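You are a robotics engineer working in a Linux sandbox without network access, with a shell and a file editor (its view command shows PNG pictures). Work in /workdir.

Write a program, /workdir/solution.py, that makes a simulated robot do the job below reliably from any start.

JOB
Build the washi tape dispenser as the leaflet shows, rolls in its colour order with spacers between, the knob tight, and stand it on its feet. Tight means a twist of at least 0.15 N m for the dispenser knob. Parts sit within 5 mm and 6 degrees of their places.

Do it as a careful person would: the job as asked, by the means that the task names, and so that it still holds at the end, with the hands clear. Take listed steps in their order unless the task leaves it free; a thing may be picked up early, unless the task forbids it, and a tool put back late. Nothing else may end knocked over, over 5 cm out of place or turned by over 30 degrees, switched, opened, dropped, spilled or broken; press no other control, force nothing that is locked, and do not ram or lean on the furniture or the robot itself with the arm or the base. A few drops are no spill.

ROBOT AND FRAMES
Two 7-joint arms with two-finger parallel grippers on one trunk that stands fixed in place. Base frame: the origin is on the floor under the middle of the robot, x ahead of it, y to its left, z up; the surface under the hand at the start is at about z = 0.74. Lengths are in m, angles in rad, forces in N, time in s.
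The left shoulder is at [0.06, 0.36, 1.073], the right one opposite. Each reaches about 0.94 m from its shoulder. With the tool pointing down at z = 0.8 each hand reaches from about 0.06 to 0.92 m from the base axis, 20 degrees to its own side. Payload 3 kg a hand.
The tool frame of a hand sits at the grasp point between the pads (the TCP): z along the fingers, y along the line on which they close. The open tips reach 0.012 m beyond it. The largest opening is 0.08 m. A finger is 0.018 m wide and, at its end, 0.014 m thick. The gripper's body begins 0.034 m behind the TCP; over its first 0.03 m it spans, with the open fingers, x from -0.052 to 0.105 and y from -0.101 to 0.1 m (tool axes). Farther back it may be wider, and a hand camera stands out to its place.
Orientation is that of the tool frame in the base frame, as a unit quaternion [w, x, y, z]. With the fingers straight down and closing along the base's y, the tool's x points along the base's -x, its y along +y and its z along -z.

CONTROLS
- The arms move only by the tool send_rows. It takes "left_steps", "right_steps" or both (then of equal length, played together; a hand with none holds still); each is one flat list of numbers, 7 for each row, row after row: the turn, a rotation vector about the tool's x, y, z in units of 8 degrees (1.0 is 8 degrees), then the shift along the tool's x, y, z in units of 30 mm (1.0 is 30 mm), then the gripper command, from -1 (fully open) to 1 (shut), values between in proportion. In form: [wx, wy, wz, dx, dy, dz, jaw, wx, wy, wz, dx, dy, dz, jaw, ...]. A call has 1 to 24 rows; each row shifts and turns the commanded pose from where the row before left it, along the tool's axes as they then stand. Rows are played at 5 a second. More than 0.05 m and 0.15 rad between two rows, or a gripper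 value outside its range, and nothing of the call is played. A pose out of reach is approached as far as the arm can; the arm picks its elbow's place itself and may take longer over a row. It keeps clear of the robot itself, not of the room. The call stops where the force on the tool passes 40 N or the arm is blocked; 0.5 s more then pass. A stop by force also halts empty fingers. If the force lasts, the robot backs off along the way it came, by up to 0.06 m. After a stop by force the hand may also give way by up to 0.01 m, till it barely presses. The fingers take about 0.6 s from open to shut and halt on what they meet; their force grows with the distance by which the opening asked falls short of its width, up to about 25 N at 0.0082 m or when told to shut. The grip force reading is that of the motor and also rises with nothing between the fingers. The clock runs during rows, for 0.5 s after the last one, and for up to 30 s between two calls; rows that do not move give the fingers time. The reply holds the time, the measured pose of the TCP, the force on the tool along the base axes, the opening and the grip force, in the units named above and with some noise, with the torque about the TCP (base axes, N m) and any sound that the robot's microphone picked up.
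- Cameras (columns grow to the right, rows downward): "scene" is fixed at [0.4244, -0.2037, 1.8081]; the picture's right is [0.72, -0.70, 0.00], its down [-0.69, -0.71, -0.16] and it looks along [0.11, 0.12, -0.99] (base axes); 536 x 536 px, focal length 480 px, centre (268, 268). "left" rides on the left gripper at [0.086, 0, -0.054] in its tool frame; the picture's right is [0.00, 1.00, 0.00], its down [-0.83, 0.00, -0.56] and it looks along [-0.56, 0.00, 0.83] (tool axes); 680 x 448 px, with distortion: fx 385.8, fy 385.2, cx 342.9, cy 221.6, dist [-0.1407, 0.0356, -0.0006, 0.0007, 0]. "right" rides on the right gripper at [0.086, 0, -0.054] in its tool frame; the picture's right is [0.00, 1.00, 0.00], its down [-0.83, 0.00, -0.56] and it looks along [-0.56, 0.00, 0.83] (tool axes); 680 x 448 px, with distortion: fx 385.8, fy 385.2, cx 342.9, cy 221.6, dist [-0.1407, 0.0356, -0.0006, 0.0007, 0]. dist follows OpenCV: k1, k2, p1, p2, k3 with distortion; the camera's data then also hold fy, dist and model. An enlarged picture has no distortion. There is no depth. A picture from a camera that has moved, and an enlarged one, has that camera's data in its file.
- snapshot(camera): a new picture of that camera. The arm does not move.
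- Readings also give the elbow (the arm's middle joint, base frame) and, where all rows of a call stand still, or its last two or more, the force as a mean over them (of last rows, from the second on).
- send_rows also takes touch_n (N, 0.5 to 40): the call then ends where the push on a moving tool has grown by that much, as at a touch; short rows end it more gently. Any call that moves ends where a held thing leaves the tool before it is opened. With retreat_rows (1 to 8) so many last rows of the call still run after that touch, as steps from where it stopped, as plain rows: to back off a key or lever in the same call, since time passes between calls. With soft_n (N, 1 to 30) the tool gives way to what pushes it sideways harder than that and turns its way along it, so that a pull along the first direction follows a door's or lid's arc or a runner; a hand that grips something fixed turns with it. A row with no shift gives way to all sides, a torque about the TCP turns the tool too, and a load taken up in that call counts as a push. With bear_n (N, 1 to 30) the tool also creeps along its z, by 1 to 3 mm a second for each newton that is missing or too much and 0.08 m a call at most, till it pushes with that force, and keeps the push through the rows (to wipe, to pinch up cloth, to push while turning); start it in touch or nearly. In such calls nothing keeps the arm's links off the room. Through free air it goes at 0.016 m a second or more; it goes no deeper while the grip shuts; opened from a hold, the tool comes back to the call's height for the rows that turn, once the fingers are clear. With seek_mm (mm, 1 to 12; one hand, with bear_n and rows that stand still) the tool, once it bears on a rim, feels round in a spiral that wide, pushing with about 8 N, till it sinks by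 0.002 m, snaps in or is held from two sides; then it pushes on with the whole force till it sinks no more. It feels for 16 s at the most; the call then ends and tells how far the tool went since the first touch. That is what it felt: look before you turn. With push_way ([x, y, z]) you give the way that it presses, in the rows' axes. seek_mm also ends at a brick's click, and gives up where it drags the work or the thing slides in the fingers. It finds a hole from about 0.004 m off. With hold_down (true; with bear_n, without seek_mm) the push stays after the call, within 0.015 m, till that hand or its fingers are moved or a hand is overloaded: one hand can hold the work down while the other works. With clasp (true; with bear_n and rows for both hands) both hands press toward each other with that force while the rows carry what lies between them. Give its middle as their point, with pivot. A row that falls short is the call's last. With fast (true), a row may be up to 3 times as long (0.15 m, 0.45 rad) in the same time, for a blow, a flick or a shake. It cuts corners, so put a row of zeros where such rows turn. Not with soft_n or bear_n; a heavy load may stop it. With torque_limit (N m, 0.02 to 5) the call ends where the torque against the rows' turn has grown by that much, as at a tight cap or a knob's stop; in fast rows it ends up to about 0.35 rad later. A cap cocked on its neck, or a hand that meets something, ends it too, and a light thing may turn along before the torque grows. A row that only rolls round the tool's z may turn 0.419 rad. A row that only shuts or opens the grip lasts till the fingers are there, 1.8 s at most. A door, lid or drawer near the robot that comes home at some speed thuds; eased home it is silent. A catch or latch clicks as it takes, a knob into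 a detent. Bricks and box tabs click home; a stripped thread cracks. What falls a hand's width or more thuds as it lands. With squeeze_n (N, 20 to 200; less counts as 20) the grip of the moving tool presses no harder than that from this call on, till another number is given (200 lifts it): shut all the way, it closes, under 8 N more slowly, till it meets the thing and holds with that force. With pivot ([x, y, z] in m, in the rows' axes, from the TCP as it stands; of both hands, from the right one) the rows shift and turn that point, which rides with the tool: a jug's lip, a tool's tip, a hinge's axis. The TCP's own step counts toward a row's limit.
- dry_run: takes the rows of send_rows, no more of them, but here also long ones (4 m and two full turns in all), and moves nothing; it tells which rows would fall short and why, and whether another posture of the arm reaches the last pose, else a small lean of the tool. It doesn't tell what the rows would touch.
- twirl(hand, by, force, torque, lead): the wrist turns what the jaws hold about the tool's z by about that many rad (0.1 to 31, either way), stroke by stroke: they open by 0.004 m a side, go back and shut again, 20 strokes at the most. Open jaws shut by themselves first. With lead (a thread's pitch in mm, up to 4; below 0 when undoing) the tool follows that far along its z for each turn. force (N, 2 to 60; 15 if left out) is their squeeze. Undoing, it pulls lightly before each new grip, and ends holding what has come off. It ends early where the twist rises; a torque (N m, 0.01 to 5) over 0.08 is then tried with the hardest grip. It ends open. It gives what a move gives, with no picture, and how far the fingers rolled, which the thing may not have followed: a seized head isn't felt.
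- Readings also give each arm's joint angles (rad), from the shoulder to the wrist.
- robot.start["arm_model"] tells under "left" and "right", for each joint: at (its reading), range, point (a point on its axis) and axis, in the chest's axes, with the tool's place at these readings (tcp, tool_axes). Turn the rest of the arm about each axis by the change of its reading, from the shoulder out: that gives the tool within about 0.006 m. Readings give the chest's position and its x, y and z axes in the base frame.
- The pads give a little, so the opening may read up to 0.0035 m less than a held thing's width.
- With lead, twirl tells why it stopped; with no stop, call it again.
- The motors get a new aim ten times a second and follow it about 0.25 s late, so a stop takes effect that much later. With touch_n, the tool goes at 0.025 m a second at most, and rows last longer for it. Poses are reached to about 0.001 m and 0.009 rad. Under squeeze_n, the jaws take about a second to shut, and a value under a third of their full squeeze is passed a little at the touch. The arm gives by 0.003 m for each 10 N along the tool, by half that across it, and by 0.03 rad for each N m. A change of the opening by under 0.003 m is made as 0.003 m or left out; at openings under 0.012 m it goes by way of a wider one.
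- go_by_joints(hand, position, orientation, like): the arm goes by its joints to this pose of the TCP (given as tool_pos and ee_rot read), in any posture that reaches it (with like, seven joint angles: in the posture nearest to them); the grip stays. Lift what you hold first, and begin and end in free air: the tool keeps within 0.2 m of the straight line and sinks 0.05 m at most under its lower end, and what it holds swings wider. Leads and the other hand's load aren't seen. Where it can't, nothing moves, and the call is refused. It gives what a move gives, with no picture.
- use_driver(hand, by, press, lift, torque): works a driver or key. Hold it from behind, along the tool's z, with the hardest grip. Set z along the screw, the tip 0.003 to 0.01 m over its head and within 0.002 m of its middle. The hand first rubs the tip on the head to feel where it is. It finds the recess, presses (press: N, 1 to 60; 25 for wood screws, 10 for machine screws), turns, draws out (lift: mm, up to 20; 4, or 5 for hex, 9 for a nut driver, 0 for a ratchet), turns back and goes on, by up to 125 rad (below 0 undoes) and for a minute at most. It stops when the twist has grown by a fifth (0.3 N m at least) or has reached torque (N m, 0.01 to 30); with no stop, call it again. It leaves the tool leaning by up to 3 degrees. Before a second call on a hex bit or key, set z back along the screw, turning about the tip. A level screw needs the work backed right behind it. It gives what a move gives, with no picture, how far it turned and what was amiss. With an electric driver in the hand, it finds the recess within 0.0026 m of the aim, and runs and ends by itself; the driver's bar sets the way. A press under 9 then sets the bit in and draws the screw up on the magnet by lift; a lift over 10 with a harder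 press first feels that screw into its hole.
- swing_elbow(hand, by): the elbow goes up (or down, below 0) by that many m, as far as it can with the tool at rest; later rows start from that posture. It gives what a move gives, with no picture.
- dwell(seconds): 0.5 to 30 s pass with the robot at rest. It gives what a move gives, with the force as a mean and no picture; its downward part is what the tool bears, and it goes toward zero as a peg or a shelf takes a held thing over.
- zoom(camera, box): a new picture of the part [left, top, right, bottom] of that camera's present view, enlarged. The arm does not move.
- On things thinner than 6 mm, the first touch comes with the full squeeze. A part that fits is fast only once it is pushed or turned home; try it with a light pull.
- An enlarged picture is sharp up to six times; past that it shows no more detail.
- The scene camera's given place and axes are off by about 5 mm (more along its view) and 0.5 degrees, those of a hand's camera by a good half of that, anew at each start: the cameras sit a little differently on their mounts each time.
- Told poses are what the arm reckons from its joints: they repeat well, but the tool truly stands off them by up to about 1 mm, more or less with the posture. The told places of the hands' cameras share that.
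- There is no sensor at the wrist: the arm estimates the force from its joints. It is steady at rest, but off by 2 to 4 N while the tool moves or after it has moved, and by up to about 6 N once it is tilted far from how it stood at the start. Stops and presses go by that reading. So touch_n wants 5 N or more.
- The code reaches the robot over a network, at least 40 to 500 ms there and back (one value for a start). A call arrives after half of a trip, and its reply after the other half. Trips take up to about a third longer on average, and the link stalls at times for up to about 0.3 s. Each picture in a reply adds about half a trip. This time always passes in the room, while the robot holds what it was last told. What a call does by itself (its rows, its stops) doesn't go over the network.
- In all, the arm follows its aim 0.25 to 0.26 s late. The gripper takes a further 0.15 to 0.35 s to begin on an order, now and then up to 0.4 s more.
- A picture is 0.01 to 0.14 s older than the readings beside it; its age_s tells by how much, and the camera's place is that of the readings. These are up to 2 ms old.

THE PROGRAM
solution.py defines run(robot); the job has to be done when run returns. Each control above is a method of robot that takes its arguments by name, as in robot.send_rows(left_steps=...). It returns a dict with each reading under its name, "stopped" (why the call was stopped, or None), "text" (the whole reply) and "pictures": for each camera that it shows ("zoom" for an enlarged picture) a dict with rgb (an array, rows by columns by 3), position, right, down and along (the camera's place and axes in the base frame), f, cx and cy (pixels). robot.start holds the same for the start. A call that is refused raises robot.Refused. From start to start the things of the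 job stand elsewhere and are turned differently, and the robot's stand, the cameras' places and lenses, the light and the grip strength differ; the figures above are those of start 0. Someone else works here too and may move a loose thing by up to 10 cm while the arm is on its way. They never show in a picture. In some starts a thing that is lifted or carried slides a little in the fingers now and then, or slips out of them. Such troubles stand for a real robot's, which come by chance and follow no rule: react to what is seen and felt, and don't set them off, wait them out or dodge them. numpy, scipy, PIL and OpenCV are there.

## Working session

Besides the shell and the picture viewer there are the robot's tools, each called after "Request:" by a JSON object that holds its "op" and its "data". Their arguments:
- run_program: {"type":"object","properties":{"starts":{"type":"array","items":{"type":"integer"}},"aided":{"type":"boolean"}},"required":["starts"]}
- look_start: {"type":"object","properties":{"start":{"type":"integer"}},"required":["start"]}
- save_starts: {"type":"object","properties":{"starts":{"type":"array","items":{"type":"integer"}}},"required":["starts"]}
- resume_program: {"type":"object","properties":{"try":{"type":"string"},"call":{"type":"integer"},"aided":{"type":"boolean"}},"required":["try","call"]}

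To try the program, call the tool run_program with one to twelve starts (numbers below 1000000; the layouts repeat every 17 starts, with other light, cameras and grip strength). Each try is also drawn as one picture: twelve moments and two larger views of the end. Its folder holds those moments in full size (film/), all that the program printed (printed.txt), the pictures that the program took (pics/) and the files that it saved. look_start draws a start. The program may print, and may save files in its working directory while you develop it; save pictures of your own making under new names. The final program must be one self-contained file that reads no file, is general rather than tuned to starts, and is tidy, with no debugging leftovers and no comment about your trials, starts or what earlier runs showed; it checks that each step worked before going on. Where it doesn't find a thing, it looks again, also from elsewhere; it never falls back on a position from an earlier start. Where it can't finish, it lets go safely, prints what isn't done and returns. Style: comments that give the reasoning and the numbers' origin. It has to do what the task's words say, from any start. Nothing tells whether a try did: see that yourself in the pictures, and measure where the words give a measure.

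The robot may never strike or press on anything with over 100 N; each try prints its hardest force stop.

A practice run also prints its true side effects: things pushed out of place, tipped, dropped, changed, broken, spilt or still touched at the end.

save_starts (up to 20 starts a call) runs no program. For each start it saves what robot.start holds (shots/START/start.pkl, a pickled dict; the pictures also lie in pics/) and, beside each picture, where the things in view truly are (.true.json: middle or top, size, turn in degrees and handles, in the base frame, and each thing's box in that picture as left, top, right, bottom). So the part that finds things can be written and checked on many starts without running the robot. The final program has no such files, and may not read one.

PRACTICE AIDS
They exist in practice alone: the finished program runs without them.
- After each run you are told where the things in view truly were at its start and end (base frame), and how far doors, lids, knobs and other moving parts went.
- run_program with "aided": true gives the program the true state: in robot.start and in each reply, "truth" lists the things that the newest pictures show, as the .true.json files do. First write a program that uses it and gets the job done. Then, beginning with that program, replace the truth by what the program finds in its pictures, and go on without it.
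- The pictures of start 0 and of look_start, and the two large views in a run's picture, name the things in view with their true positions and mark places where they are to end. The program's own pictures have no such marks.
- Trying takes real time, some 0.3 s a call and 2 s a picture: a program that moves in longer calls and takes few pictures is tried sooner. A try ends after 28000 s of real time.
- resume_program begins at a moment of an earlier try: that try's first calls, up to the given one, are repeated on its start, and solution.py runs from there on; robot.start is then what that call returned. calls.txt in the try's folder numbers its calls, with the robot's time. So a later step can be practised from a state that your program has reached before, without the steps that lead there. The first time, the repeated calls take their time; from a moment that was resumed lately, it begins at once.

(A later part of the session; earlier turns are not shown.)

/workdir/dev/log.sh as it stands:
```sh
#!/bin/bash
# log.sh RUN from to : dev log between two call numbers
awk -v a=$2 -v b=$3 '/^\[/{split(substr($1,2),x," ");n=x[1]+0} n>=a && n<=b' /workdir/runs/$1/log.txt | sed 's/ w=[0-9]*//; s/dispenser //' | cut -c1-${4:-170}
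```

View /workdir/view/ends.png

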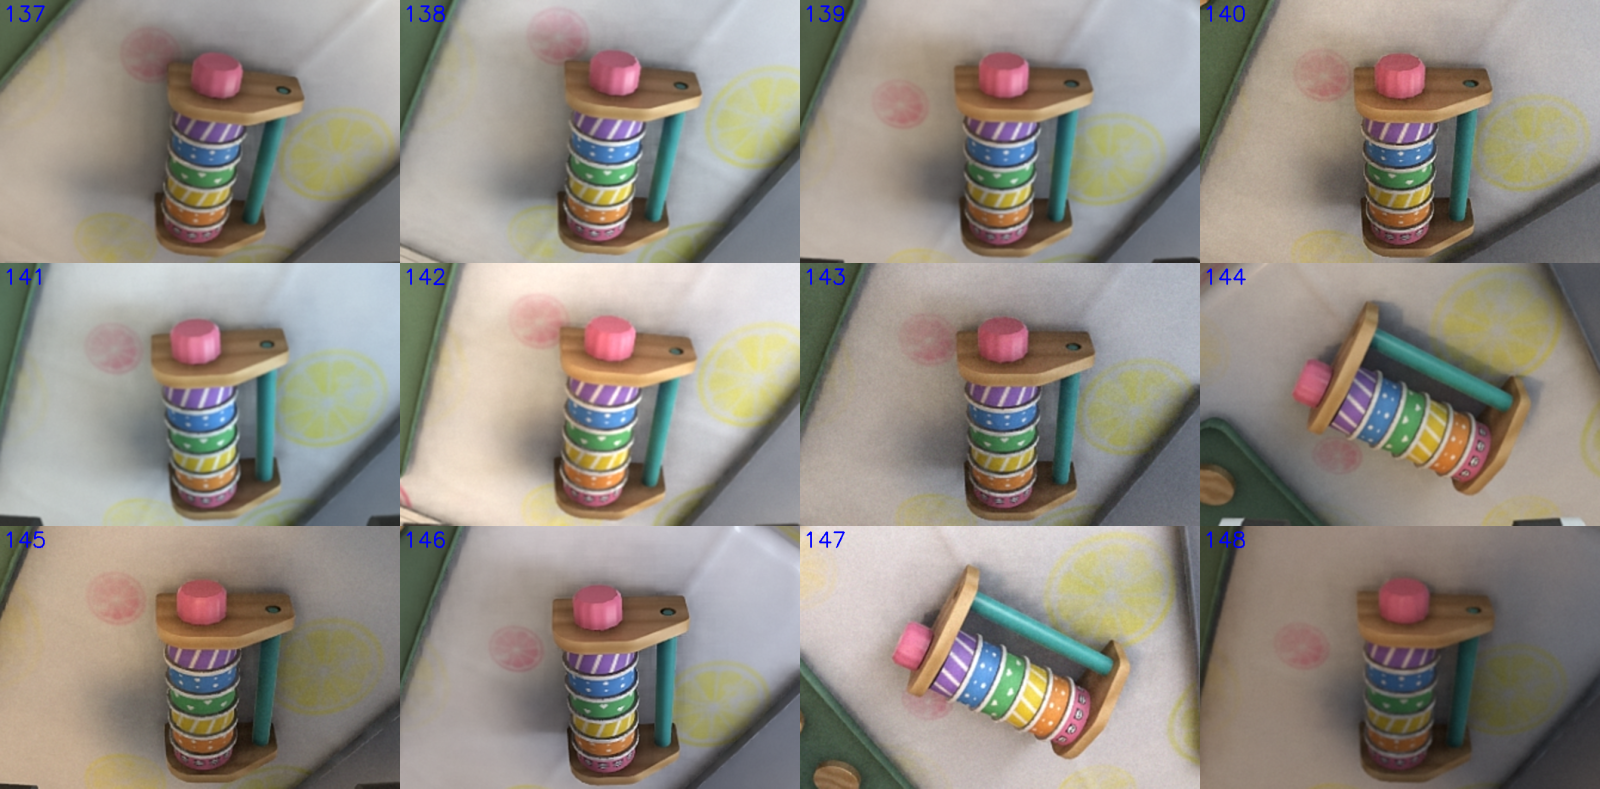

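```bash
cd /workdir; sed -n 1,500p src/e_job.py
```

```text
# --------------------------------------------------------------------------------------- job

ATTEMPTS = 8  # at each step
KNOB_WIDTH = 30 * MM
SIDE_TOP = 125 * MM  # over the table, where the tightened knob rests
# From the shoulder, in plan: an upright hand reaches 0.8 m (arm_model), of which 30 mm are kept
# in hand, and one that leans by 25 deg about 0.88 m.
UPRIGHT_REACH, LEANING_REACH = 0.77, 0.88


class Part:
    """A loose part. In mm: its seat in the axle's frame, its width between the pads, and how far
    the grasp point is held above the line on which the pads meet it."""

    def __init__(self, name, shape, seat, width, above, tray, perch):
        self.name, self.shape, self.seat = name, shape, frame(np.array(seat) * MM)
        self.width, self.above = width * MM, above * MM
        self.tray, self.perch = tray, perch  # whose tray it starts on, how high over the table
        self.pose = None  # where it was last seen lying
        self.lost_at = None  # where it was last missed, once it has left its perch
        self.misses = []  # tool poses at which the fingers did not get it

    @property
    def is_ring(self):
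        return self.shape not in (RAIL, SIDE, KNOB)

    @property
    def resting_shape(self):
        return RAIL_IN_BLOCK if self.shape is RAIL else self.shape

    @property
    def middle(self):
        return apply(self.pose, self.shape.middle)

    @property
    def leans(self):
        return 8 * DEG < tilt_of(self.pose) < 60 * DEG

    @property
    def lies(self):
        return tilt_of(self.pose) >= 60 * DEG

    @property
    def contact(self):
        """Its own point that comes between the pads. A standing rail is taken near its top."""
        return UP * 108 * MM if self.shape is RAIL and not self.lies else self.shape.middle

    def turn_over(self):
        """The rail's ends are alike, so either may count as its top."""
        self.pose = turned(self.pose, self.middle, self.pose[:3, 0] * np.pi)


def leaflet_steps():
    """The parts in the order in which they go on. The fingertips reach to 1.5 to 3 mm above a
    part's underside, and past that of the thin spacers, which lie on pedestals. The first roll is
    held 3 mm higher up, so that it can be brought farther down the axle."""
    parts = []
    for index, colour in enumerate(COLOUR_ORDER):
        if index:
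            parts.append(Part(f"spacer {index}", SPACER, (0, 0, 6 + 18 * index), 49.5, 5,
                              "right", PEDESTAL))
        parts.append(Part(f"{colour} roll", ROLLS[colour], (0, 0, 9 + 18 * index), 43.4,
                          7 if index else 10, "left", TRAY_FLOOR))
    return parts + [Part("rail", RAIL, (*RAIL_HOLE, 1), 13, 0, "left", 8 * MM),
                    Part("side", SIDE, (0, 0, 116), 56, 9, "right", PEDESTAL),
                    Part("knob", KNOB, (0, 0, 131), 30, 6, "left", TRAY_FLOOR)]


def box_distance(points, low, high):
    return np.linalg.norm(np.maximum(np.maximum(low - points, points - high), 0), axis=1).min()


def clearances(tool, gap, obstacles):
    """Least distances from the obstacle points to the open fingers and to the gripper's body.
    The sizes (mm) are those of the gripper's description, with the fingers a little enlarged."""
    points = apply(inverse(tool), obstacles) / MM
    points[:, 1] = abs(points[:, 1])
    half = gap / 2 / MM
    fingers = min(box_distance(points, [-11, half, -6], [11, half + 15, 12]),
                  box_distance(points, [-13, half, -34], [13, half + 35, -6]))
    palm = apply(tool, (lattice([78.5, 101, 0], 200) + [26.5, 0, -34]) * MM)
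    body = box_distance(points, [-52, 0, -250], [105, 101, -34]) * MM
    return fingers * MM, min(body, palm[:, 2].min() - TABLE - TRAY_FLOOR)


class Job:
    def __init__(self, robot):
        self.left, self.right = Arm(robot, "left"), Arm(robot, "right")
        self.arms = (self.left, self.right)
        self.parts, self.fitted = leaflet_steps(), []
        self.trays = {}  # pose of each arm's tray
        self.stands = []  # pedestals and the rail's block: tray, shape, pose on the tray
        self.site = (self.left.tool[:3, 3] + self.right.tool[:3, 3]) / 2  # where to build
        self.best_site = None  # the site as long as no part has fallen near it
        self.front = None  # how near to the robot the table surely comes
        self.axle = None  # the axle's pose as last seen
        self.tray_drawn = False
        self.todo = [("find the parts", self.survey),
                     ("set the axle between the trays", self.place_axle),
                     *((f"fit the {p.name}", functools.partial(self.fit, p)) for p in self.parts),
                     ("tighten the knob", self.tighten),
                     ("stand the dispenser on its feet", self.stand)]

    def build(self):
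        attempts = 0
        while self.todo:
            name, step = self.todo[0]
            try:
                step()
                self.todo, attempts = self.todo[1:], 0
            except Retry as trouble:
                attempts += 1
                if attempts == ATTEMPTS:
                    raise Failure(str(trouble)) from trouble
                print(f"Trying again to {name}: {trouble}.")
                self.withdraw()

    def withdraw(self):
        """Raises both hands. They keep a loose part, and let go of anything else."""
        for arm in self.arms:
            if arm.gap == 0 and arm.part is None:
                arm.open(arm.opening + 0.014)
            arm.rise()

    def finish(self):
        """Leaves both hands empty and well away from the work."""
        self.withdraw()
        for arm in self.arms:
            with contextlib.suppress(Retry):
                if arm.part is not None:
                    self.put_back(arm)
            if arm.part is not None:  # the way back is barred, so it is set down on the spot
                arm.feel(raised(arm.aim, TABLE + FINGERTIP - arm.aim[2, 3]), 5 * MM)
                arm.open(arm.opening + 0.012)
            with contextlib.suppress(Retry):
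                self.park(arm)

    # Sharing the table between the arms

    def park(self, arm):
        """Raises the arm over the outer half of its tray. There, 0.35 m aside, there is room for
        the other hand to turn over the site with its camera, which sweeps a radius of 0.15 m."""
        if (arm.tool[1, 3] - self.site[1]) * arm.outward < 0.33 or arm.tool[2, 3] < CLEAR - 0.01:
            place = np.array([self.site[0] - 0.03, self.site[1] + 0.35 * arm.outward, CLEAR + 0.02])
            arm.travel(arm.leaning(place, arm.azimuth(place)))

    def other(self, arm):
        return self.right if arm is self.left else self.left

    def use(self, arm):
        self.park(self.other(arm))
        return arm

    def arm_for(self, point):
        """The arm on whose side of the site a point lies, unless only the other reaches it."""
        return self.use(min(self.arms, key=lambda arm: 0.1 * (self.site - point)[1] * arm.outward
                            + max(span(point, arm.shoulder), UPRIGHT_REACH)))

    # What lies where

    def ground(self, point):
        """Height of the table or the tray's floor under a point."""
        inside = any(abs(apply(inverse(tray), point)[:2]).max() < TRAY_HALF
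                     for tray in self.trays.values())
        return TABLE + TRAY_FLOOR * inside

    def pedestals(self):
        return [(self.trays[tray] @ pose)[:3, 3] for tray, shape, pose in self.stands
                if shape is STANDS[SPACER]]

    def loose(self, but=None):
        return [part for part in self.parts
                if part is not but and part not in self.fitted and part.pose is not None]

    def things(self, but):
        """The shapes and poses of what stands on the table and the trays."""
        things = [(part.shape, part.pose) for part in self.loose(but)]
        things += [(shape, self.trays[tray] @ pose) for tray, shape, pose in self.stands]
        if self.axle is not None:
            things += [(AXLE, self.axle)] + [(p.shape, self.axle @ p.seat) for p in self.fitted]
        return things

    def obstacles(self, but):
        things = self.things(but) + [(TRAY_RIM, tray) for tray in self.trays.values()]
        return np.vstack([apply(pose, shape.cloud) for shape, pose in things])

    def seated(self, but=None):
        """The solids of the fitted parts, in the axle's frame."""
        return [solid for part in self.fitted if part is not but
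                for solid in shifted(part.shape.solids, part.seat[:3, 3])]

    def in_place(self, part):
        """The part's shape, as far as it shows among the others on the axle."""
        return part.shape.behind(shifted(AXLE.solids + self.seated(but=part), -part.seat[:3, 3]))

    def dispenser(self):
        """The axle's shape with what is on it. The spacers hardly show against the cloth."""
        if not self.fitted:
            return AXLE
        solids = AXLE.solids + self.seated()
        spacers = [solid for solid in solids if solid.colour == SPACER.colour]
        return Shape([solid for solid in solids if solid not in spacers], spacers)

    def survey(self):
        """Calibrates each camera on the rings of its arm's tray, and notes what lies there."""
        middles = [self.find_rings(arm) for arm in self.arms]
        self.site, self.trays, self.stands = np.mean(middles, axis=0), {}, []
        for arm, middle in zip(self.arms, middles):
            self.calibrate(self.use(arm), middle)
            self.survey_tray(arm, middle)
        corners = lattice([TRAY_HALF, TRAY_HALF, 0], TRAY_HALF)
        self.front = np.mean([apply(tray, corners)[:, 0].min() for tray in self.trays.values()])
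        self.site = self.best_site = self.choose_site()

    def own_parts(self, arm, rings_only=False):
        return [part for part in self.parts
                if part.tray == arm.side and (part.is_ring or not rings_only)]

    def spot_parts(self, view, parts, centre, radius):
        """Notes the poses of the parts that the view shows on their perches, and returns these."""
        for shape in dict.fromkeys(part.resting_shape for part in parts):
            alike = [part for part in parts if part.resting_shape is shape]
            guess = upright([centre[0], centre[1], TABLE + alike[0].perch])
            poses = [pose for pose, _ in find(view, shape, guess, radius, 3 + len(alike))
                     if alike[0].tray not in self.trays or self.ground(pose[:3, 3]) > TABLE]
            # Of like parts the one nearest to the site is taken first.
            poses = sorted(poses[:len(alike)], key=lambda pose: span(pose[:3, 3], self.site))
            for part, pose in itertools.zip_longest(alike, poses):
                part.pose = pose
        return [part for part in parts if part.pose is not None]

    def find_rings(self, arm):
        """The middle of the rings on an arm's tray, from the start picture or from further ones."""
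        def views():
            yield arm.first_view
            # Each of these views takes in about 0.5 m, so they cover the arm's half of the table.
            for x, y in ((0.68, 0.3), (0.55, 0.3), (0.8, 0.3), (0.68, 0.5), (0.68, 0.1)):
                self.use(arm).travel(arm.looking_at(np.array([x, y * arm.outward, TABLE]), 0.45, 0))
                yield arm.look()

        for view in views():
            centre = apply(view.camera, [0, 0, 0.4])
            rings = self.spot_parts(view, self.own_parts(arm, rings_only=True), centre, 0.4)
            if len(rings) >= 2:
                return np.mean([ring.pose[:3, 3] for ring in rings], axis=0)
        raise Failure(f"the {arm.side} tray was not found")

    def overviews(self, arm, middle):
        """Aimed beyond the middle of the rings, these views take in the tray's far row as well."""
        for distance in (0.4, 0.46, 0.34):
            arm.travel(arm.looking_at(middle + [0.05, 0, 0], distance, 0))
            yield arm.look()

    def calibrate(self, arm, middle):
        """Turning the hand shows the camera's offset across the tool, rolling it the offset along
        the tool, and a near view tells its offset from its angle."""
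        for view in self.overviews(arm, middle):
            rings = self.spot_parts(view, self.own_parts(arm, rings_only=True), middle, 0.2)
            if len(rings) >= 4:
                break
        else:
            raise Retry(f"too few rings show on the {arm.side} tray")
        middles = np.array([apply(ring.pose, ring.shape.middle) for ring in rings])
        centre = middles.mean(0)
        poses = [arm.looking_at(centre, 0.3, arm.azimuth(centre) + turn * DEG, roll * DEG)
                 for turn, roll in ((80, 0), (15, 22), (-15, -22), (-80, 0))]
        # The near view is taken over the nearest rings, well away from the upright rail.
        nearest = middles[middles[:, 0] < middles[:, 0].min() + 0.05].mean(0)
        poses.append(arm.looking_at(nearest + [0.025, 0, 0], 0.18, 0))
        views = [view]
        for pose in poses:
            arm.travel(pose)
            views.append(arm.look())
        sightings = [(view.tool, {}) for view in views]
        for view, (_, seen) in zip(views, sightings):
            for index, ring in enumerate(rings):
                fit, quality = locate_resting(view, ring.shape, ring.pose, 14 * MM, rise=3 * MM)
                if quality > GOOD_FIT and view.outline(ring.shape, fit)[2] > 0.95:
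                    seen[index] = apply(inverse(view.camera) @ fit, ring.shape.middle)
        count = sum(len(seen) for _, seen in sightings)
        if count < 3 * len(views) or arm.calibrate(sightings, middles) > 0.2 * MM:
            raise Retry(f"the {arm.side} camera could not be calibrated")

    def survey_tray(self, arm, middle):
        """Notes the tray and its parts. Without the tray, the base plate may pass for the side."""
        parts = self.own_parts(arm)
        for view in self.overviews(arm, middle):
            found = self.spot_parts(view, parts, middle, 0.2)
            if len(found) >= 3 and arm.side not in self.trays:
                tray = find_tray(view, np.mean([part.middle for part in found], axis=0))
                if tray is not None:
                    self.trays[arm.side] = tray
            if sum(self.ground(part.middle) > TABLE for part in found) == len(parts):
                break
        if arm.side not in self.trays:
            raise Retry(f"the {arm.side} tray's rim does not show")
        for part in found:
            if part.shape in STANDS:
                place = inverse(self.trays[arm.side]) @ standing(part.pose)
                self.stands.append((arm.side, STANDS[part.shape], place))

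    def tray_distance(self, points):
        return np.min([np.linalg.norm(np.maximum(abs(apply(inverse(tray), points)[..., :2])
                                                 - TRAY_HALF, 0), axis=-1)
                       for tray in self.trays.values()], axis=0)

    def choose_site(self, avoid=None):
        """A place between the trays that both hands reach upright, well back from the edge and,
        if a part is given, far enough from that to let a hand down beside the axle."""
        middle = np.mean([tray[:3, 3] for tray in self.trays.values()], axis=0)
        places = middle + lattice([0.1, 0.06, 0], 5 * MM)
        reach = np.max([np.linalg.norm((places - arm.shoulder)[:, :2], axis=1)
                        for arm in self.arms], axis=0)
        depth = places[:, 0] - self.front
        # The base plate reaches 65 mm from the axle; 10 and 20 mm more keep it off the edge and the
        # trays. Within 0.72 m the wrist has room for every heading.
        cost = (np.maximum(reach, 0.72) + 0.2 * abs(depth - 0.14)
                + 0.2 * abs(places[:, 1] - middle[1]) + 5 * np.maximum(0.075 - depth, 0)
                + 5 * np.maximum(0.085 - self.tray_distance(places), 0))
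        if avoid is not None:
            room = 0.135 if avoid.shape in (RAIL, SIDE) else 0.1  # these leave no choice of heading
            apart, shift = (np.linalg.norm((places - point)[:, :2], axis=1)
                            for point in (avoid.middle, self.axle[:3, 3]))
            cost += 3 * np.maximum(room - apart, 0) + 5 * np.maximum(reach - UPRIGHT_REACH, 0)
            cost += 0.4 * shift
        return places[cost.argmin()]

    # Looking again

    def lookouts(self, around):
        """Yields views from above: of a place, of its surroundings, then of the whole table."""
        near = [around + (x, y, 0) for x, y in ((0, 0), (-0.12, 0), (0.12, 0), (0, 0.2), (0, -0.2))]
        wide = self.site + [0.03, 0, 0] + lattice([0.15, 0.5, 0], 0.25)
        for spot in [*near, *sorted(wide, key=lambda spot: span(spot, around))]:
            spot = np.array([spot[0], spot[1], TABLE])
            arm = self.arm_for(spot)
            pose = arm.looking_at(spot, 0.34, arm.azimuth(spot))
            if arm.can_take(pose):
                arm.travel(pose)
                yield arm.look(), spot

    def spot(self, view, part, centre, radius):
        """The pose of a part that has been moved or has fallen, or None. It may lie on the
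        ground, lean on something or have caught on top of the axle."""
        shape = part.shape
        top = self.axle[:3, 3] + UP * (SIDE_TOP if shape is KNOB else 0.105)
        # Propped on a 12 mm rim or on another part, a ring leans by up to 30 deg; it hangs on the
        # axle's neck at 40 deg. The rail lies or leans in its block. The fit takes up 15 deg more.
        tilts = (0, 13, 26) if part.is_ring else (0, 7, 14, 21, 90) if shape is RAIL else (0,)
        guesses = fallen_poses(view, shape, np.r_[centre[:2], TABLE + 2 * MM], radius, tilts)
        if span(top, centre) < radius and shape is not RAIL:
            tilts = (0, 20, 40) if part.is_ring else (0,)
            guesses += fallen_poses(view, shape, top, 0.04, tilts)[:2]
        view.blockers += [(other.solids, pose) for other, pose in self.things(but=part)
                          if other is not STANDS[SPACER]]
        # Other spacers look the same as this one, and the base plate has the side's outline.
        twins = [other.pose for other in self.loose(but=part) if other.shape is shape]
        twins = np.array([*twins, self.axle])[:, :3, 3]
        best, best_quality = None, GOOD_FIT + 0.1  # with so much freedom, wrong fits do better too
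        for guess in guesses:
            near = min(span(guess[:3, 3], arm.shoulder) for arm in self.arms) < LEANING_REACH
            if near and best_quality < 0.92 and view.outline(shape, guess)[2] > 0.5:
                pose, quality = self.fit_fallen(view, shape, guess)
                apart = np.linalg.norm(twins - pose[:3, 3], axis=1).min()
                if quality > best_quality and apart > 14 * MM:
                    best, best_quality = pose, quality
        return best

    def fit_fallen(self, view, shape, guess):
        """Takes the part to lie flat if that fits nearly as well as leaning does."""
        def lowered(pose, height):  # along the line of sight, which keeps its place in the picture
            sight = apply(pose, shape.middle) - view.eye
            return frame(-height * sight / sight[2]) @ pose

        pose, _ = locate_tilted(view, shape, guess)
        middle, axis = apply(pose, shape.middle), pose[:3, 2]
        judge, flat_axis, flat_height = view.quality, UP, shape.middle[2]
        if shape is RAIL:  # its ends are too small for their edges to tell a wrong fit
            judge, flat_axis, flat_height = view.colour_fit, level(bearing(axis)), 6.5 * MM
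        gap = min(point[2] - self.ground(point) for point in apply(pose, shape.cloud))
        if gap < 0.03 and axis @ flat_axis > 0.7:
            flat = turned(pose, middle, turn_onto(axis, flat_axis))
            ground = self.ground(middle)
            if any(span(middle, pedestal) < 0.02 for pedestal in self.pedestals()):
                ground = TABLE + PEDESTAL
            flat = lowered(flat, middle[2] - ground - flat_height)
            flat, _ = locate_resting(view, shape, flat, 3 * MM, rise=0)
            if judge(shape, flat) > judge(shape, pose) - 0.05:
                return flat, judge(shape, flat)
        return lowered(pose, gap if gap < 4 * MM else 0), judge(shape, pose)

    def hunt(self, part):
        around = self.trays[part.tray][:3, 3] if part.lost_at is None else part.lost_at
        for view, spot in self.lookouts(around):
            part.pose = self.spot(view, part, spot, 0.22)
            if part.pose is not None:  # the cloth's print can pass for a part until it is enlarged
                view = self.arm_for(spot).look(apply(part.pose, part.shape.cloud), 0.04)
                part.pose = self.spot(view, part, part.middle, 0.03)
            if part.pose is not None:
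                return
        raise Failure(f"the {part.name} was not found within reach")

    def lose(self, part, place, why):
        part.pose, part.lost_at = None, place.copy()
        raise Retry(why)

    def see_axle(self, view, reach=8 * MM):
        """Measures the axle in a view, also if it has been moved. Returns whether it was seen."""
        shape = self.dispenser()
        pose, quality = locate_resting(view, shape, self.axle, reach, 25 * DEG)
        if quality < GOOD_FIT:
            return False
        self.axle = standing(pose)
        return True

    def hunt_axle(self):
        shape = self.dispenser()
        for view, spot in self.lookouts(self.site if self.axle is None else self.axle[:3, 3]):
            fits = find(view, shape, upright(spot), 0.2)
            if fits:
                self.axle = standing(fits[0][0])
                return
        raise Failure("the axle was not found standing")

    def inspect_axle(self, arm, heading):
        """Measures the axle from close above; if it is not there, finds it and starts over."""
        over = self.axle[:3, 3] + UP * 0.2 + 0.01 * level(heading)
        arm.travel(arm.leaning(over, heading))
        if not self.see_axle(arm.look(), 14 * MM):
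            self.hunt_axle()
            raise Retry("the axle has moved")

    # Picking up and putting down

    def grasp_pose(self, arm, part, turn, lift, back, share):
        """The tool pose for a turn against the part's own direction, an extra height, a shift
        toward the camera, and the share of the part's tilt that the hand follows."""
        contact = apply(part.pose, part.contact)
        way = arm.azimuth(contact)
        if part.shape is SIDE or part.leans or part.lies:
            way = bearing(part.pose[:3, 0 if part.shape is SIDE else 2])
        contact -= back * part.pose[:3, 2] * np.sign(np.cos(turn))
        tool = arm.leaning(contact + UP * (part.above + lift), way + turn)
        tool = turned(tool, contact, share * turn_onto(UP, part.pose[:3, 2]))
        # The fingertips stay 1 mm clear of the ground, but need all there is of a thin spacer.
        floor = self.ground(tool[:3, 3]) + MM * (part.shape is not SPACER)
        corners = apply(tool, lattice([9 * MM, part.width / 2 + 0.02, 0], 1) + UP * FINGERTIP)
        return raised(tool, max(0, floor - corners[:, 2].min()))

    def plan_grasp(self, arm, part):
        """The opening and the choices for grasp_pose that leave the hand most room.
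        Costs are lengths (m) of room that they are worth."""
        turns = [(turn, abs(turn) * MM) for turn in np.arange(-110, 111, 10) * DEG]
        if part.shape is SIDE:  # only its foot and the edge opposite are parallel
            turns = [(0, 0), (np.pi, 4 * MM)]
        elif part.leans or part.lies:  # the pads close along the line about which it has tipped
            turns = [(turn * DEG, 0) for turn in (-20, 0, 20, 160, 180, 200)]
        lifts = (0, 4 * MM) if part.leans or part.shape not in (SPACER, SIDE) else (0,)
        backs = (0, 0.02, 0.04) if part.lies else (0,)
        shares = (1, 0.5, 0) if part.leans else (0,)
        obstacles, options = self.obstacles(but=part), []
        for (turn, cost), lift, back, share in itertools.product(turns, lifts, backs, shares):
            tool = self.grasp_pose(arm, part, turn, lift, back, share)
            swing, sideways, _ = part.pose[:3, 2] @ tool[:3, :3]
            cost += 0.5 * lift + 0.03 * back + 0.05 * abs(sideways)
            cost += 8 * MM * sum(discrepancy(tool, other) < 0.03 for other in part.misses)
            if part.leans:
                # What is left of the tilt, the hand has to make up for at the axle. It is worse
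                # where it turns a ring's face from the camera, or the palm onto the axle's stud.
                cost += 0.04 * abs(swing) + 0.02 * swing * (1 if part.shape is RAIL else -1)
            for gap in part.width + np.array([16, 8]) * MM if arm.can_take(tool) else ():
                fingers, body = clearances(tool, gap, obstacles)
                room = 2 * min(fingers, 3 * MM) + 0.7 * min(body, 15 * MM) + 0.2 * gap
                room -= 0.03 * (fingers == 0) + 0.06 * (body < 2 * MM)
                options.append((room - cost, gap, turn, lift, back, share))
        if not options:
            raise Failure(f"the {part.name} is out of reach")
        return max(options)[1:]

    def fetch(self, part):
        """Picks the part up and returns the arm that holds it."""
        for _ in range(6):
            if part.pose is None:
                self.hunt(part)
            self.make_room(part)
            arm = self.arm_for(part.middle)
            if part.shape is SIDE:
                self.draw_tray(arm, part)
            arm.gap, *plan = self.plan_grasp(arm, part)
            expected = self.grasp_pose(arm, part, *plan)
            arm.travel(raised(expected, 0.06))
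            if self.look_again(arm.look(), part):
                grasp = self.grasp_pose(arm, part, *plan)
                shift, turn = np.linalg.norm(offset(expected, grasp).reshape(2, 3), axis=1)
                if shift < 12 * MM and turn < 15 * DEG:
                    self.take(arm, part, grasp)
                    return arm
        raise Retry("the part does not stay where it is seen")

    def make_room(self, part):
```

```bash
cd /workdir; sed -n 500,976p src/e_job.py
```

```text
    def make_room(self, part):
        """Has the axle stand ready for a part, and moves it away from one that has fallen."""
        turn = np.pi if part.shape is KNOB else 25 * DEG
        if part.lost_at is None:
            self.place_axle(turn)
        elif part.middle[2] < TABLE + 0.06:  # a higher one may hang on the axle
            self.place_axle(turn, avoid=part)

    def look_again(self, view, part):
        """Measures a part from close above. Returns whether it is still there or near by."""
        middle, axis = part.middle, part.pose[:3, 2]
        if part.lost_at is None:
            shape = part.resting_shape
            part.pose, quality = locate_resting(view, shape, part.pose, 12 * MM, rise=0)
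            if quality > GOOD_FIT:
                return True
        part.pose, part.lost_at = self.spot(view, part, middle, 0.12), middle
        if part.pose is not None and part.lies and part.pose[:3, 2] @ axis < 0:
            part.turn_over()
        return part.pose is not None

    def take(self, arm, part, grasp):
        """Brings the open fingers down over the part and shuts them."""
        top = apply(part.pose, part.shape.cloud)[:, 2].max()
        arm.move(raised(grasp, top + FINGERTIP + 6 * MM - grasp[2, 3]))
        arm.feel(grasp, 5 * MM)
        if arm.tool[2, 3] > grasp[2, 3] + 2 * MM or not arm.close(part.width):
            part.misses.append(grasp)
            raise Retry("the fingers did not get hold of the part")
        arm.part, arm.held, arm.rest = part, inverse(arm.tool) @ part.pose, part.pose
        arm.held[1, 3] -= apply(arm.held, part.contact)[1]  # the fingers have centred it
        if part.shape is RAIL:
            axis = arm.held[:3, 2]  # they have also turned it parallel to the pads
            arm.held = turned(arm.held, np.zeros(3), turn_onto(axis, axis * [1, 0, 1]))
            if part.leans:  # it has to leave its block lengthwise
                arm.move(frame(0.025 * part.pose[:3, 2]) @ arm.aim, step=0.01)

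    def hand_over(self, giver):
        """Turns a rail upright that was picked up lying, and returns the other arm, which takes
        it by the top. The giver's camera hangs 0.11 m under its fingers and has to clear the axle.
        """
        part, taker = giver.part, self.other(self.use(giver))
        place = self.site + UP * (AXLE_HEIGHT + 0.13)
        heading = giver.azimuth(place) - 75 * DEG * giver.outward
        giver.travel(frame(place, pointing_down(heading)))
        giver.move(frame(place, pointing_down(heading, 90 * DEG)))
        self.check_held(giver)
        part.pose = giver.tool @ giver.held
        if part.pose[2, 2] < 0:
            part.turn_over()
        taker.gap = part.width + 0.02
        taker.travel(taker.leaning(apply(part.pose, part.contact) + UP * 0.06, heading + np.pi))
        part.pose, quality = self.fit_fallen(taker.look(), RAIL, part.pose)
        if quality < GOOD_FIT:
            raise Retry("the rail cannot be made out in the other hand")
        self.take(taker, part, taker.leaning(apply(part.pose, part.contact), heading + np.pi))
        giver.open(part.width + 0.02)
        giver.move(giver.aim @ frame([0, 0, -0.08]))
        taker.rest = frame([0, 0.075 * taker.outward, 0]) @ standing(part.pose)  # beside the axle
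        return self.use(taker)

    def draw_tray(self, arm, part):
        """Draws the side's tray nearer by an empty pedestal if the hand could only reach the side
        leaning, with one pad above its edge. By 36 mm at most: the tray may not end 50 mm off."""
        spare = arm.spare_reach_over(part.middle + UP * part.above)
        tray, azimuth = self.trays[part.tray], arm.azimuth(part.pose[:3, 3])
        if spare > 4 * MM or self.tray_drawn or self.ground(part.pose[:3, 3]) == TABLE:
            return
        pedestal = min(self.pedestals(), key=lambda place: span(place, arm.shoulder))
        # Closing along the tray's diagonal, the fingers pass between the neighbouring pedestals.
        heading = bearing(tray[:3, 0]) + 45 * DEG
        grasp = frame(pedestal + UP * (TRAY_FLOOR + 2 * MM + FINGERTIP), pointing_down(heading))
        arm.gap = 0.056
        arm.travel(raised(grasp, 0.025))
        if not arm.feel(grasp, 5 * MM) or not arm.close(0.04):
            raise Retry("the fingers missed the tray's pedestal")
        shift = frame(-level(azimuth) * min(14 * MM - spare, 36 * MM))
        self.tray_drawn = True
        arm.feel(shift @ grasp)
        arm.open(0.056)
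        shift = frame((arm.tool - grasp)[:3, 3] * [1, 1, 0])
        self.trays[part.tray], part.pose = shift @ tray, shift @ part.pose

    def put_back(self, arm):
        """Returns the held part to where it was taken from."""
        arm.part.pose, back = arm.rest, arm.rest @ inverse(arm.held)
        if not arm.can_take(raised(back, 0.035)):  # swung too far to be set down level
            back = arm.leaning(back[:3, 3], arm.azimuth(back[:3, 3]))
        arm.travel(raised(back, 0.035))
        arm.correct(raised(back, 0.035), back[:3, 3], 0.5 * MM)
        arm.feel(back)
        arm.open(arm.opening + 0.012)
        arm.rise()

    def check_held(self, arm):
        if not arm.grips(arm.part.width):
            part, arm.part = arm.part, None
            self.lose(part, arm.tool[:3, 3], "the part has slipped out of the fingers")

    def measure_held(self, arm, view=None):
        """Finds the part in the fingers. It can slide along the pads and swing between them."""
        self.check_held(arm)
        part = arm.part
        view = view or arm.look(apply(arm.tool @ arm.held, part.shape.cloud))
        spin = 0 if part.shape.round else 1.5 * DEG
        spread = [2 * MM, 0.5 * MM, 1.5 * MM, 1.5 * DEG, 4 * DEG, spin]
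        reaches = [[4 * MM, 0, 4 * MM, 0, 5 * DEG, 0], [15 * MM, 0, 15 * MM, 0, 35 * DEG, 0]]
        # After a real slide the old pose scores less by 1 or more; the cloth's print can tip the
        # scale toward a false one by 0.1.
        pose, quality = locate(view, part.shape, view.tool @ arm.held, reaches, spread, view.tool,
                               doubt=0.25)
        if quality < GOOD_FIT:
            self.put_back(arm)
            raise Retry("the part cannot be made out in the fingers")
        arm.held = inverse(view.tool) @ pose
        return view

    # Setting the axle between the trays

    def turn_due(self):
        """The turn that brings the rail toward the robot: both hands can then look along the
        plate, and the left one can tip the dispenser sideways, where its wrist has most room."""
        return wrap(self.left.azimuth(self.site) + 25 * DEG - bearing(self.axle[:3, 0]))

    def place_axle(self, tolerance=25 * DEG, avoid=None):
        if self.axle is None:
            self.hunt_axle()
        self.site = self.best_site if avoid is None else self.choose_site(avoid)
        for _ in range(4):
            if span(self.axle[:3, 3], self.site) < 0.02 and abs(self.turn_due()) < tolerance:
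                return
            self.move_axle()
        raise Retry("the axle does not stay in its place")

    def move_axle(self):
        place, (height, width) = self.axle[:3, 3], self.axle_grip()
        arm = min(self.arms, key=lambda arm: span(place, arm.shoulder))
        if self.fitted and span(place, self.left.shoulder) < UPRIGHT_REACH:
            arm = self.left  # it has most of the work that follows
        self.use(arm)
        # An upright hand shares the turn out evenly about the line from its shoulder. One that has
        # to lean only draws the axle nearer, since pads that lean sideways would tip it.
        turn = self.turn_due() if arm.spare_reach_over(place + UP * height) > 4 * MM else 0
        heading = arm.azimuth(place) - 0.5 * turn
        self.inspect_axle(arm, heading)
        place = self.axle[:3, 3]
        grasp = arm.leaning(place + UP * height, heading)
        arm.gap = width + 0.02
        arm.move(raised(grasp, AXLE_HEIGHT + 0.03 - height))
        if not arm.feel(grasp, 5 * MM) or not arm.close(width):
            raise Retry("the fingers missed the axle")
        # Carried 3 mm over the cloth, or 4 mm over a rim that the base plate may reach, the axle
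        # stays upright should it slip.
        way = np.linspace(place, self.site, 8)
        lift = 16 * MM if self.tray_distance(way).min() < 0.068 else 3 * MM
        poses = [frame((self.site - place) * share) @ turned(grasp, place, UP * turn * share)
                 for share in np.linspace(0, 1, 2 + int(abs(turn) / (100 * DEG)))]
        carried = arm.move(*(raised(pose, lift) for pose in poses), step=0.015)
        if carried:
            arm.feel(poses[-1])
        self.axle = standing(arm.tool @ inverse(grasp) @ self.axle)
        arm.open(width + 0.02)
        self.inspect_axle(arm, arm.azimuth(self.axle[:3, 3]))

    def axle_grip(self):
        """Height and width of the best hold on the axle as far as it is built. The fingertips
        stay at least 1.5 mm over the shoulder or the topmost part."""
        shapes = [part.shape for part in self.fitted]
        if KNOB in shapes:
            return 142.5 * MM, KNOB_WIDTH
        if SIDE in shapes:
            return 139 * MM, 6 * MM  # the stud
        if len(shapes) > 8:
            return 129.5 * MM, 12 * MM  # the neck
        return 109 * MM, 28.6 * MM  # the column, with the stud 7 mm short of the palm

    # Fitting a part

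    def fit(self, part):
        arm = next((arm for arm in self.arms if arm.part is part), None)
        if arm is None:
            # A part lost over the axle may have fallen into place.
            if part.pose is None and part.lost_at is not None:
                over_axle = span(part.lost_at, self.axle[:3, 3]) < 0.08
                if over_axle and self.is_seated(self.arm_for(self.axle[:3, 3]), part):
                    return
            arm = self.fetch(part)
        self.check_held(arm)
        if abs(arm.held[2, 2]) < 0.5:
            arm = self.hand_over(arm)
        if part.is_ring:
            self.thread(arm)
        else:
            {RAIL: self.insert_rail, SIDE: self.lay_side, KNOB: self.start_knob}[part.shape](arm)
        arm.open(part.width + 0.014)
        if not self.is_seated(arm, part):
            self.lose(part, self.axle[:3, 3], "the part is not in its seat")

    def is_seated(self, arm, part):
        """Looks whether the part sits in its place, and if so counts it as fitted."""
        shape = self.in_place(part)
        tilt, turn = 2 * DEG * (part.shape is RAIL), 2 * DEG * (part.shape is SIDE)
        facing = arm.azimuth(self.axle[:3, 3]) if part.is_ring else bearing(self.axle[:3, 0])
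        self.fitted.append(part)
        for heading in (facing, facing - 50 * DEG, facing + 50 * DEG):
            arm.travel(arm.leaning(self.axle[:3, 3] + UP * 0.195 - 0.02 * level(heading), heading))
            view = arm.look(apply(self.axle, AXLE.cloud))
            if heading != facing:  # perhaps the part is on, but the axle has been nudged
                self.see_axle(view)
            seat = self.axle @ part.seat
            pose, quality = locate(view, shape, seat, [[2 * MM, 2 * MM, 4 * MM, tilt, tilt, turn]],
                                   [MM, MM, 2 * MM, DEG, DEG, turn / 2])
            error = apply(pose, shape.middle) - apply(seat, shape.middle)
            # The job allows 5 mm. Seen from above, a height is much less certain than a place.
            if quality > GOOD_FIT and np.linalg.norm(error / [3, 3, 6]) < MM:
                return True
        self.fitted.pop()
        return False

    def tool_for(self, arm, seat, heading):
        """The tool pose that holds the part at this pose; round parts may be turned any way."""
        if arm.part.shape.round:
            axes = pointing_down(heading)
            axis = axes @ arm.held[:3, 2]
            axes = rotation_by(turn_onto(axis * np.sign(axis[2]), UP)) @ axes
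            middle = arm.part.shape.middle
            return frame(apply(seat, middle) - axes @ apply(arm.held, middle), axes)
        return seat @ inverse(arm.held)

    def present(self, arm, heading, height, advance=0.0):
        """Carries the part to a height over its seat and a little beyond it, so that the camera
        sees past it, and measures the axle from there. Returns the view."""
        for _ in range(3):
            over = frame(UP * height + advance * level(heading)) @ self.axle @ arm.part.seat
            goal = self.tool_for(arm, over, heading)
            if not arm.can_take(goal):
                break
            arm.travel(goal)
            before = self.axle
            view = self.measure_held(arm, arm.look())
            view.blockers.append((arm.part.shape.solids, view.tool @ arm.held))
            if self.see_axle(view):
                return view
            fits = find(view, self.dispenser(), before, 0.12)
            if not fits:
                break
            self.axle = standing(fits[0][0])
        self.put_back(arm)
        self.hunt_axle()
        raise Retry("the axle has moved")

    def close_up(self, arm, shape, pose, points=None):
        """A finer measure of a seat, from an enlarged picture of it or of these points of it."""
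        view = arm.look(apply(pose, shape.cloud if points is None else points), 8 * MM)
        view.blockers.append((arm.part.shape.solids, view.tool @ arm.held))
        turn, tilt = DEG * (not shape.round), 0.3 * DEG * (shape is RAIL)
        pose, quality = locate(view, shape, pose, [[2 * MM, 2 * MM, 0, 0, 0, 2 * turn]],
                               [MM, MM, 0.3 * MM, tilt, tilt, turn])
        if quality < GOOD_FIT:
            raise Retry("the seat cannot be made out")
        return pose

    def line_up(self, arm, seat, heading, height):
        """Holds the part at a height straight over the seat, as measured in the fingers there,
        to within half the 0.7 mm of play that the holes have."""
        over = raised(seat, height)
        for _ in range(3):
            goal = self.tool_for(arm, over, heading)
            arm.move(goal, step=0.02)
            self.measure_held(arm)
            needed = self.tool_for(arm, over, heading)
            if np.linalg.norm(apply(needed @ inverse(goal), over[:3, 3]) - over[:3, 3]) < 3 * MM:
                break
        arm.move(needed)
        arm.correct(needed, over[:3, 3], 0.35 * MM)

    def lower(self, arm, depth, step=2 * MM):
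        """Lowers the part until it touches. Returns how much of the depth is left."""
        bottom = arm.tool[2, 3] - depth
        arm.feel(raised(arm.aim, -depth), step)
        self.check_held(arm)
        return arm.tool[2, 3] - bottom

    def thread(self, arm):
        """Passes a ring over the axle as far as the palm allows; it slides the rest of the way."""
        part, heading = arm.part, arm.azimuth(self.axle[:3, 3])
        # A spacer, white like the cloth, only shows against a tray. A hand that has to lean with
        # its camera up does not reach as far, unless it faces across the table too.
        if part.shape is SPACER or arm.held[0, 2] > 0.1:
            heading = bearing(self.trays[self.other(arm).side][:3, 3] - self.axle[:3, 3])
        top = AXLE_HEIGHT - part.seat[2, 3]
        self.present(arm, heading, top + 0.035, 0.01)
        seat = self.axle @ part.seat
        # The stud may come within 3 mm of the palm, which begins 34 mm behind the grasp point.
        stud_depth = (arm.held[2, 3] + 31 * MM) / abs(arm.held[2, 2])
        above_shoulder, release = 119 * MM - part.seat[2, 3], max(top - stud_depth, MM)
        goal = self.tool_for(arm, raised(seat, above_shoulder), heading)
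        arm.move(raised(goal, 0.025), goal, step=0.02)
        self.check_held(arm)
        arm.correct(goal, goal[:3, 3], 0.8 * MM)
        if self.lower(arm, above_shoulder - release, 4 * MM) > 3 * MM:
            raise Retry("the ring caught on the axle's shoulder")

    def insert_rail(self, arm):
        part = arm.part
        heading = bearing(-self.axle[:3, :3] @ part.seat[:3, 3])  # rolls behind, not in the way
        self.present(arm, heading, AXLE_HEIGHT + 0.02)
        if not arm.feel(self.tool_for(arm, raised(self.axle @ part.seat, 0.03), heading), 5 * MM):
            raise Retry("the rail met something on the way down")
        self.measure_held(arm)
        self.axle = self.close_up(arm, Shape([BASE], self.seated() + [COLUMN]), self.axle)
        self.line_up(arm, self.axle @ part.seat, heading, 11 * MM)
        if self.lower(arm, 11 * MM) > 3 * MM:
            raise Retry("the rail missed its hole")

    def lay_side(self, arm):
        part, rail = arm.part, self.fitted[-1]
        heading = heading_of(self.axle @ part.seat @ inverse(arm.held))
        self.present(arm, heading, 0.135, 0.008)  # the plate hides all that is nearer
        neck = self.close_up(arm, Shape(AXLE_TOP, self.seated()), self.axle)
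        pose = self.close_up(arm, self.in_place(rail), self.axle @ rail.seat,
                             RAIL.cloud[RAIL.cloud[:, 2] > 0.07])
        # Both holes share what the rail's top and the neck are off their nominal distance.
        ends = np.array([neck[:3, 3], apply(pose, [0, 0, 0.119])])
        yaw = bearing(ends[1] - ends[0]) - bearing(rail.seat[:3, 3])
        seat = upright([*ends.mean(0)[:2], TABLE], yaw) @ frame(-rail.seat[:3, 3] * [0.5, 0.5, 0])
        self.line_up(arm, seat @ part.seat, heading, 22 * MM)
        if self.lower(arm, 22 * MM) > 3 * MM:
            raise Retry("the side caught on the neck or the rail")

    def start_knob(self, arm):
        """Sets the knob on the stud, where its thread takes hold 4.5 mm down."""
        part, heading = arm.part, arm.azimuth(self.axle[:3, 3])
        self.present(arm, heading, 0.04, 0.03)
        stud = self.close_up(arm, Shape(AXLE_TOP[3:], self.seated()), self.axle)
        self.line_up(arm, stud @ part.seat, heading, 7 * MM)
        if self.lower(arm, 8 * MM, 1.5 * MM) < 3.5 * MM:
            return
        # A knob that jumps onto the thread trips the stop as well. Then it lifts the dispenser.
        arm.move(raised(arm.aim, 7 * MM), step=3 * MM)
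        side = self.axle @ self.fitted[-1].seat
        view = arm.look()
        view.blockers.append((part.shape.solids, view.tool @ arm.held))
        pose, quality = locate(view, SIDE, raised(side, 5 * MM), [np.r_[3, 3, 9, 0, 0, 50] * MM],
                               np.r_[2, 2, 5, 20, 20, 20] * MM)
        lift = pose[2, 3] - side[2, 3]
        if quality < GOOD_FIT or lift < 3.5 * MM:
            raise Retry("the knob missed the stud")
        self.lower(arm, lift + MM, 1.5 * MM)

    # Tightening

    def tighten(self):
        """Screws the knob down in strokes, pressing so that the cloth holds the dispenser still.

        The cloth holds about 0.014 N m for each newton, and then lets the dispenser turn along.
        Under a light press that tells that the knob is home. When it happens under 20 to 24 N,
        the knob has taken about 0.3 N m, and as it can never take much more, the thread is safe.
        Weak fingers slide under that press; it is then eased to 16 N, which still gives 0.22 N m.
        The arm's own torque reading is too noisy for this.
        """
        self.place_axle(np.pi)
        arm = self.use(self.left)
        self.inspect_axle(arm, bearing(self.axle[:3, 0]))
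        arm.gap = KNOB_WIDTH + 0.012
        grasp = self.turning_grasp(arm, heading_of(arm.aim))
        arm.move(raised(grasp, 0.025))
        if not arm.feel(grasp, 5 * MM):
            raise Retry("the fingers met something on the way down")
        home, presses = False, iter((24, 21, 18))
        for _ in range(18):  # the thread takes six turns, which are eight strokes
            asked = next(presses, 16) if home else 11
            along, press = self.stroke(arm, asked, (36 if home else 280) * DEG)
            if home and along > 6 * DEG and press >= asked - 4:  # the reading is off by up to 4 N
                self.fitted[-1].seat = frame(UP * SIDE_TOP)
                return
            # In a long stroke the dispenser creeps by up to 20 deg while the knob still runs.
            home = (along > 6 * DEG or not press) if home else along > 30 * DEG
        raise Retry("the knob does not come tight")

    def turning_grasp(self, arm, heading):
        """The fingertips stay 8 mm over the side, as they may slide down the knob when pressing."""
        return arm.leaning(self.axle[:3, 3] + UP * (SIDE_TOP + 8 * MM + FINGERTIP), heading)

    def stroke(self, arm, press, angle):
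        """Grips the knob, presses (N) and turns it. Returns how far the dispenser turned along,
        and how hard the hand still pressed on the knob at the end."""
        def clear_of_side():  # fingertips on the side would drive that instead of the knob
            return arm.tool[2, 3] - FINGERTIP > TABLE + SIDE_TOP + 2 * MM

        # The stroke lies in the middle of the wrist's range.
        grasp = self.turning_grasp(arm, arm.azimuth(self.axle[:3, 3]) + angle / 2 - 40 * DEG)
        arm.play(arm.rows(arm.aim, grasp, 0.02, arm.spin_to(grasp)))
        if not arm.close(KNOB_WIDTH, 200):
            raise Retry("the fingers missed the knob")
        idle = arm.push
        for _ in range(3):
            missing = press - (arm.push - idle)
            if missing > 2 and clear_of_side():  # arm and pads together give by 0.6 mm for 1 N
                arm.move(raised(arm.aim, -missing * 0.6 * MM), step=3 * MM)
        done = clear_of_side() and arm.play([np.r_[0, 0, 0, 0, 0, angle / 12]] * 12)
        press = arm.push - idle if done and clear_of_side() else 0
        arm.move(raised(arm.aim, grasp[2, 3] - arm.aim[2, 3]))
        arm.open(KNOB_WIDTH + 0.012)
        seat = self.fitted[-2].seat
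        knob = shifted(KNOB.solids, self.fitted[-1].seat[:3, 3] - seat[:3, 3])
        side, quality = locate_resting(arm.look(), Shape(SIDE.solids, knob), self.axle @ seat,
                                       8 * MM, np.pi)
        if quality < GOOD_FIT:
            raise Retry("the side cannot be made out")
        before, self.axle = self.axle, standing(side)
        return abs(wrap(bearing(self.axle[:3, 0]) - bearing(before[:3, 0]))), press

    # Standing it up

    def stand(self):
        """Tips the dispenser over its base plate's foot edge, holding it by the knob.

        The hand leans by 52 deg at first and by 38 deg the other way at the end, which keeps
        the palm off the table. Swivelling by 55 deg on the way keeps both ends within reach.
        """
        self.place_axle(12 * DEG)
        arm = self.use(self.left)
        self.inspect_axle(arm, bearing(self.axle[:3, 0]))
        heading = bearing(-self.axle[:3, 1])
        # At the knob's top, the leaning fingertips stay 4 mm clear of the side.
        grasp = frame(self.axle[:3, 3] + UP * 143.5 * MM, pointing_down(heading, 52 * DEG))
        arm.gap = 0.05
        arm.travel(grasp @ frame([0, 0, -0.04]))
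        if not arm.feel(grasp, 5 * MM) or not arm.close(KNOB_WIDTH, 200):
            raise Retry("the fingers missed the knob")
        held = inverse(grasp) @ self.axle
        # Standing, the dispenser reaches up to 85 mm from its middle.
        end = np.array([max(self.site[0], self.front + 0.09), self.middle_of_gap(), TABLE])
        swivel = wrap(arm.azimuth(end) - 120 * DEG - heading)
        poses = [self.tipped(share, swivel, end) for share in np.linspace(0, 1, 25)]
        rows = [row for start, goal in zip(poses, poses[1:])
                for row in arm.rows(start @ inverse(held), goal @ inverse(held), 0.02)]
        arm.play(rows)
        arm.open(0.05)
        arm.move(arm.aim @ frame([0, 0, -0.05]))
        arm.rise()
        if not self.is_standing(poses[-1]):
            self.hunt_axle()
            raise Retry("the dispenser has dropped back on its base plate")

    def middle_of_gap(self):
        places = self.site + lattice([0, 0.06, 0], 5 * MM)
        return places[self.tray_distance(places).argmax(), 1]

    def tipped(self, share, swivel, end):
        """The axle's pose part of the way over. The foot edge stays on the table and glides back
        once the weight has passed over it, so that the dispenser ends centred on the end point."""
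        foot = apply(self.axle, [0, -FOOT, 0])
        pose = turned(self.axle, foot, self.axle[:3, 0] * share * np.pi / 2)
        pose = turned(pose, foot, UP * swivel * share)
        last_foot = end - SIDE_TOP / 2 * level(bearing(-self.axle[:3, 1]) + swivel)
        return frame((last_foot - foot) * share ** 2) @ pose

    def is_standing(self, pose):
        shape = self.dispenser()
        for view, _ in itertools.islice(self.lookouts(apply(pose, UP * 0.07)), 3):
            _, quality = locate_resting(view, Shape(shape.solids, shape.covers, (0, 0, 70)), pose,
                                        0.03, 20 * DEG)
            if quality > GOOD_FIT:
                return True
        return False


def run(robot):
    job = Job(robot)
    try:
        job.build()
    except (Failure, robot.Refused) as trouble:
        print(f"Stopped: {trouble}. Not done: {'; '.join(name for name, _ in job.todo)}.")
    with contextlib.suppress(robot.Refused):
        job.finish()
```

```bash
cd /workdir; dev/log.sh 031_start137 76 114 190
```

```text
[77 t=134] close left True 0.0429 F 0.6
      fit measure_held q=0.93 c=0.90 moved [ 0.5 -0.2 -0.9]
[79 t=138] measure_held [-0.5  0.   0.6] axis [-0.4 -0.1] 
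      fit see_axle q=0.96 c=0.99 moved [ 1.5 -0.1 -0.4]
[79 t=138] see_axle True [592.9  98.5 740. ] yaw -1.4 tilt 0.0 
[81 t=141] correct err [0.27 0.63 0.1 ]
[82 t=143] lower left 0.0 F 0.6
      fit is_seated q=0.99 c=0.91 moved [-0.1  1.2 -0.6]
[85 t=146] is_seated orange roll True ======
[86 t=149] plan_grasp spacer 2 [609.9 -94.4 752. ] yaw 0.0 tilt 0.0 right gap 0.0655 turn 20 (0, 0, 0) clear [ 3.7 31.7]
      fit look_again q=0.99 c=1.00 moved [-0.8 -0.3  0. ]
[91 t=156] close right True 0.0488 F 0.9
      fit measure_held q=0.83 c=0.96 moved [-0.4 -0.2  0.4]
[93 t=160] measure_held [ 0.8  0.4 -0.3] axis [-0.7 -0.7] 
      fit see_axle q=0.95 c=0.95 moved [-1.   1.4 -0.2]
[93 t=160] see_axle True [591.9  99.9 740. ] yaw -0.1 tilt 0.0 
[94 t=162] correct err [ 0.44  0.28 -0.18]
   ! 95 ["stopped in row 6 (right hand): the force on the tool changed by as much as was asked; the commanded pose now lies on the row's line, as far along as the tool got"]
[95 t=164] lower left 10.7 F -1.1
Trying again to fit the spacer 2: the ring caught on the axle's shoulder.
      fit measure_held q=0.59 c=1.00 moved [ 0.9 -1.3  3.1]
[100 t=172] correct err [ 0.17 -0.2  -1.08]
Trying again to fit the spacer 2: the part cannot be made out in the fingers.
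[104 t=178] plan_grasp spacer 2 [609.2 -94.7 752. ] yaw 0.0 tilt 0.0 right gap 0.0655 turn 20 (0, 0, 0) clear [ 3.7 31.7]
      fit look_again q=0.99 c=1.00 moved [0.9 0.1 0. ]
[109 t=185] close right True 0.0485 F -0.5
      fit measure_held q=0.83 c=0.96 moved [-0.3 -0.4  0.3]
[111 t=188] measure_held [ 0.2  0.3 -1.1] axis [-0.6 -0.1] 
      fit see_axle q=0.95 c=0.96 moved [ 1.1 -1.4 -0.3]
[111 t=188] see_axle True [593.   98.5 740. ] yaw -1.4 tilt 0.0 
[112 t=190] correct err [ 0.36  0.02 -0.41]
[113 t=192] lower left -0.4 F -0.1
      fit is_seated q=0.89 c=1.00 moved [0.9 0.5 0.7]
```

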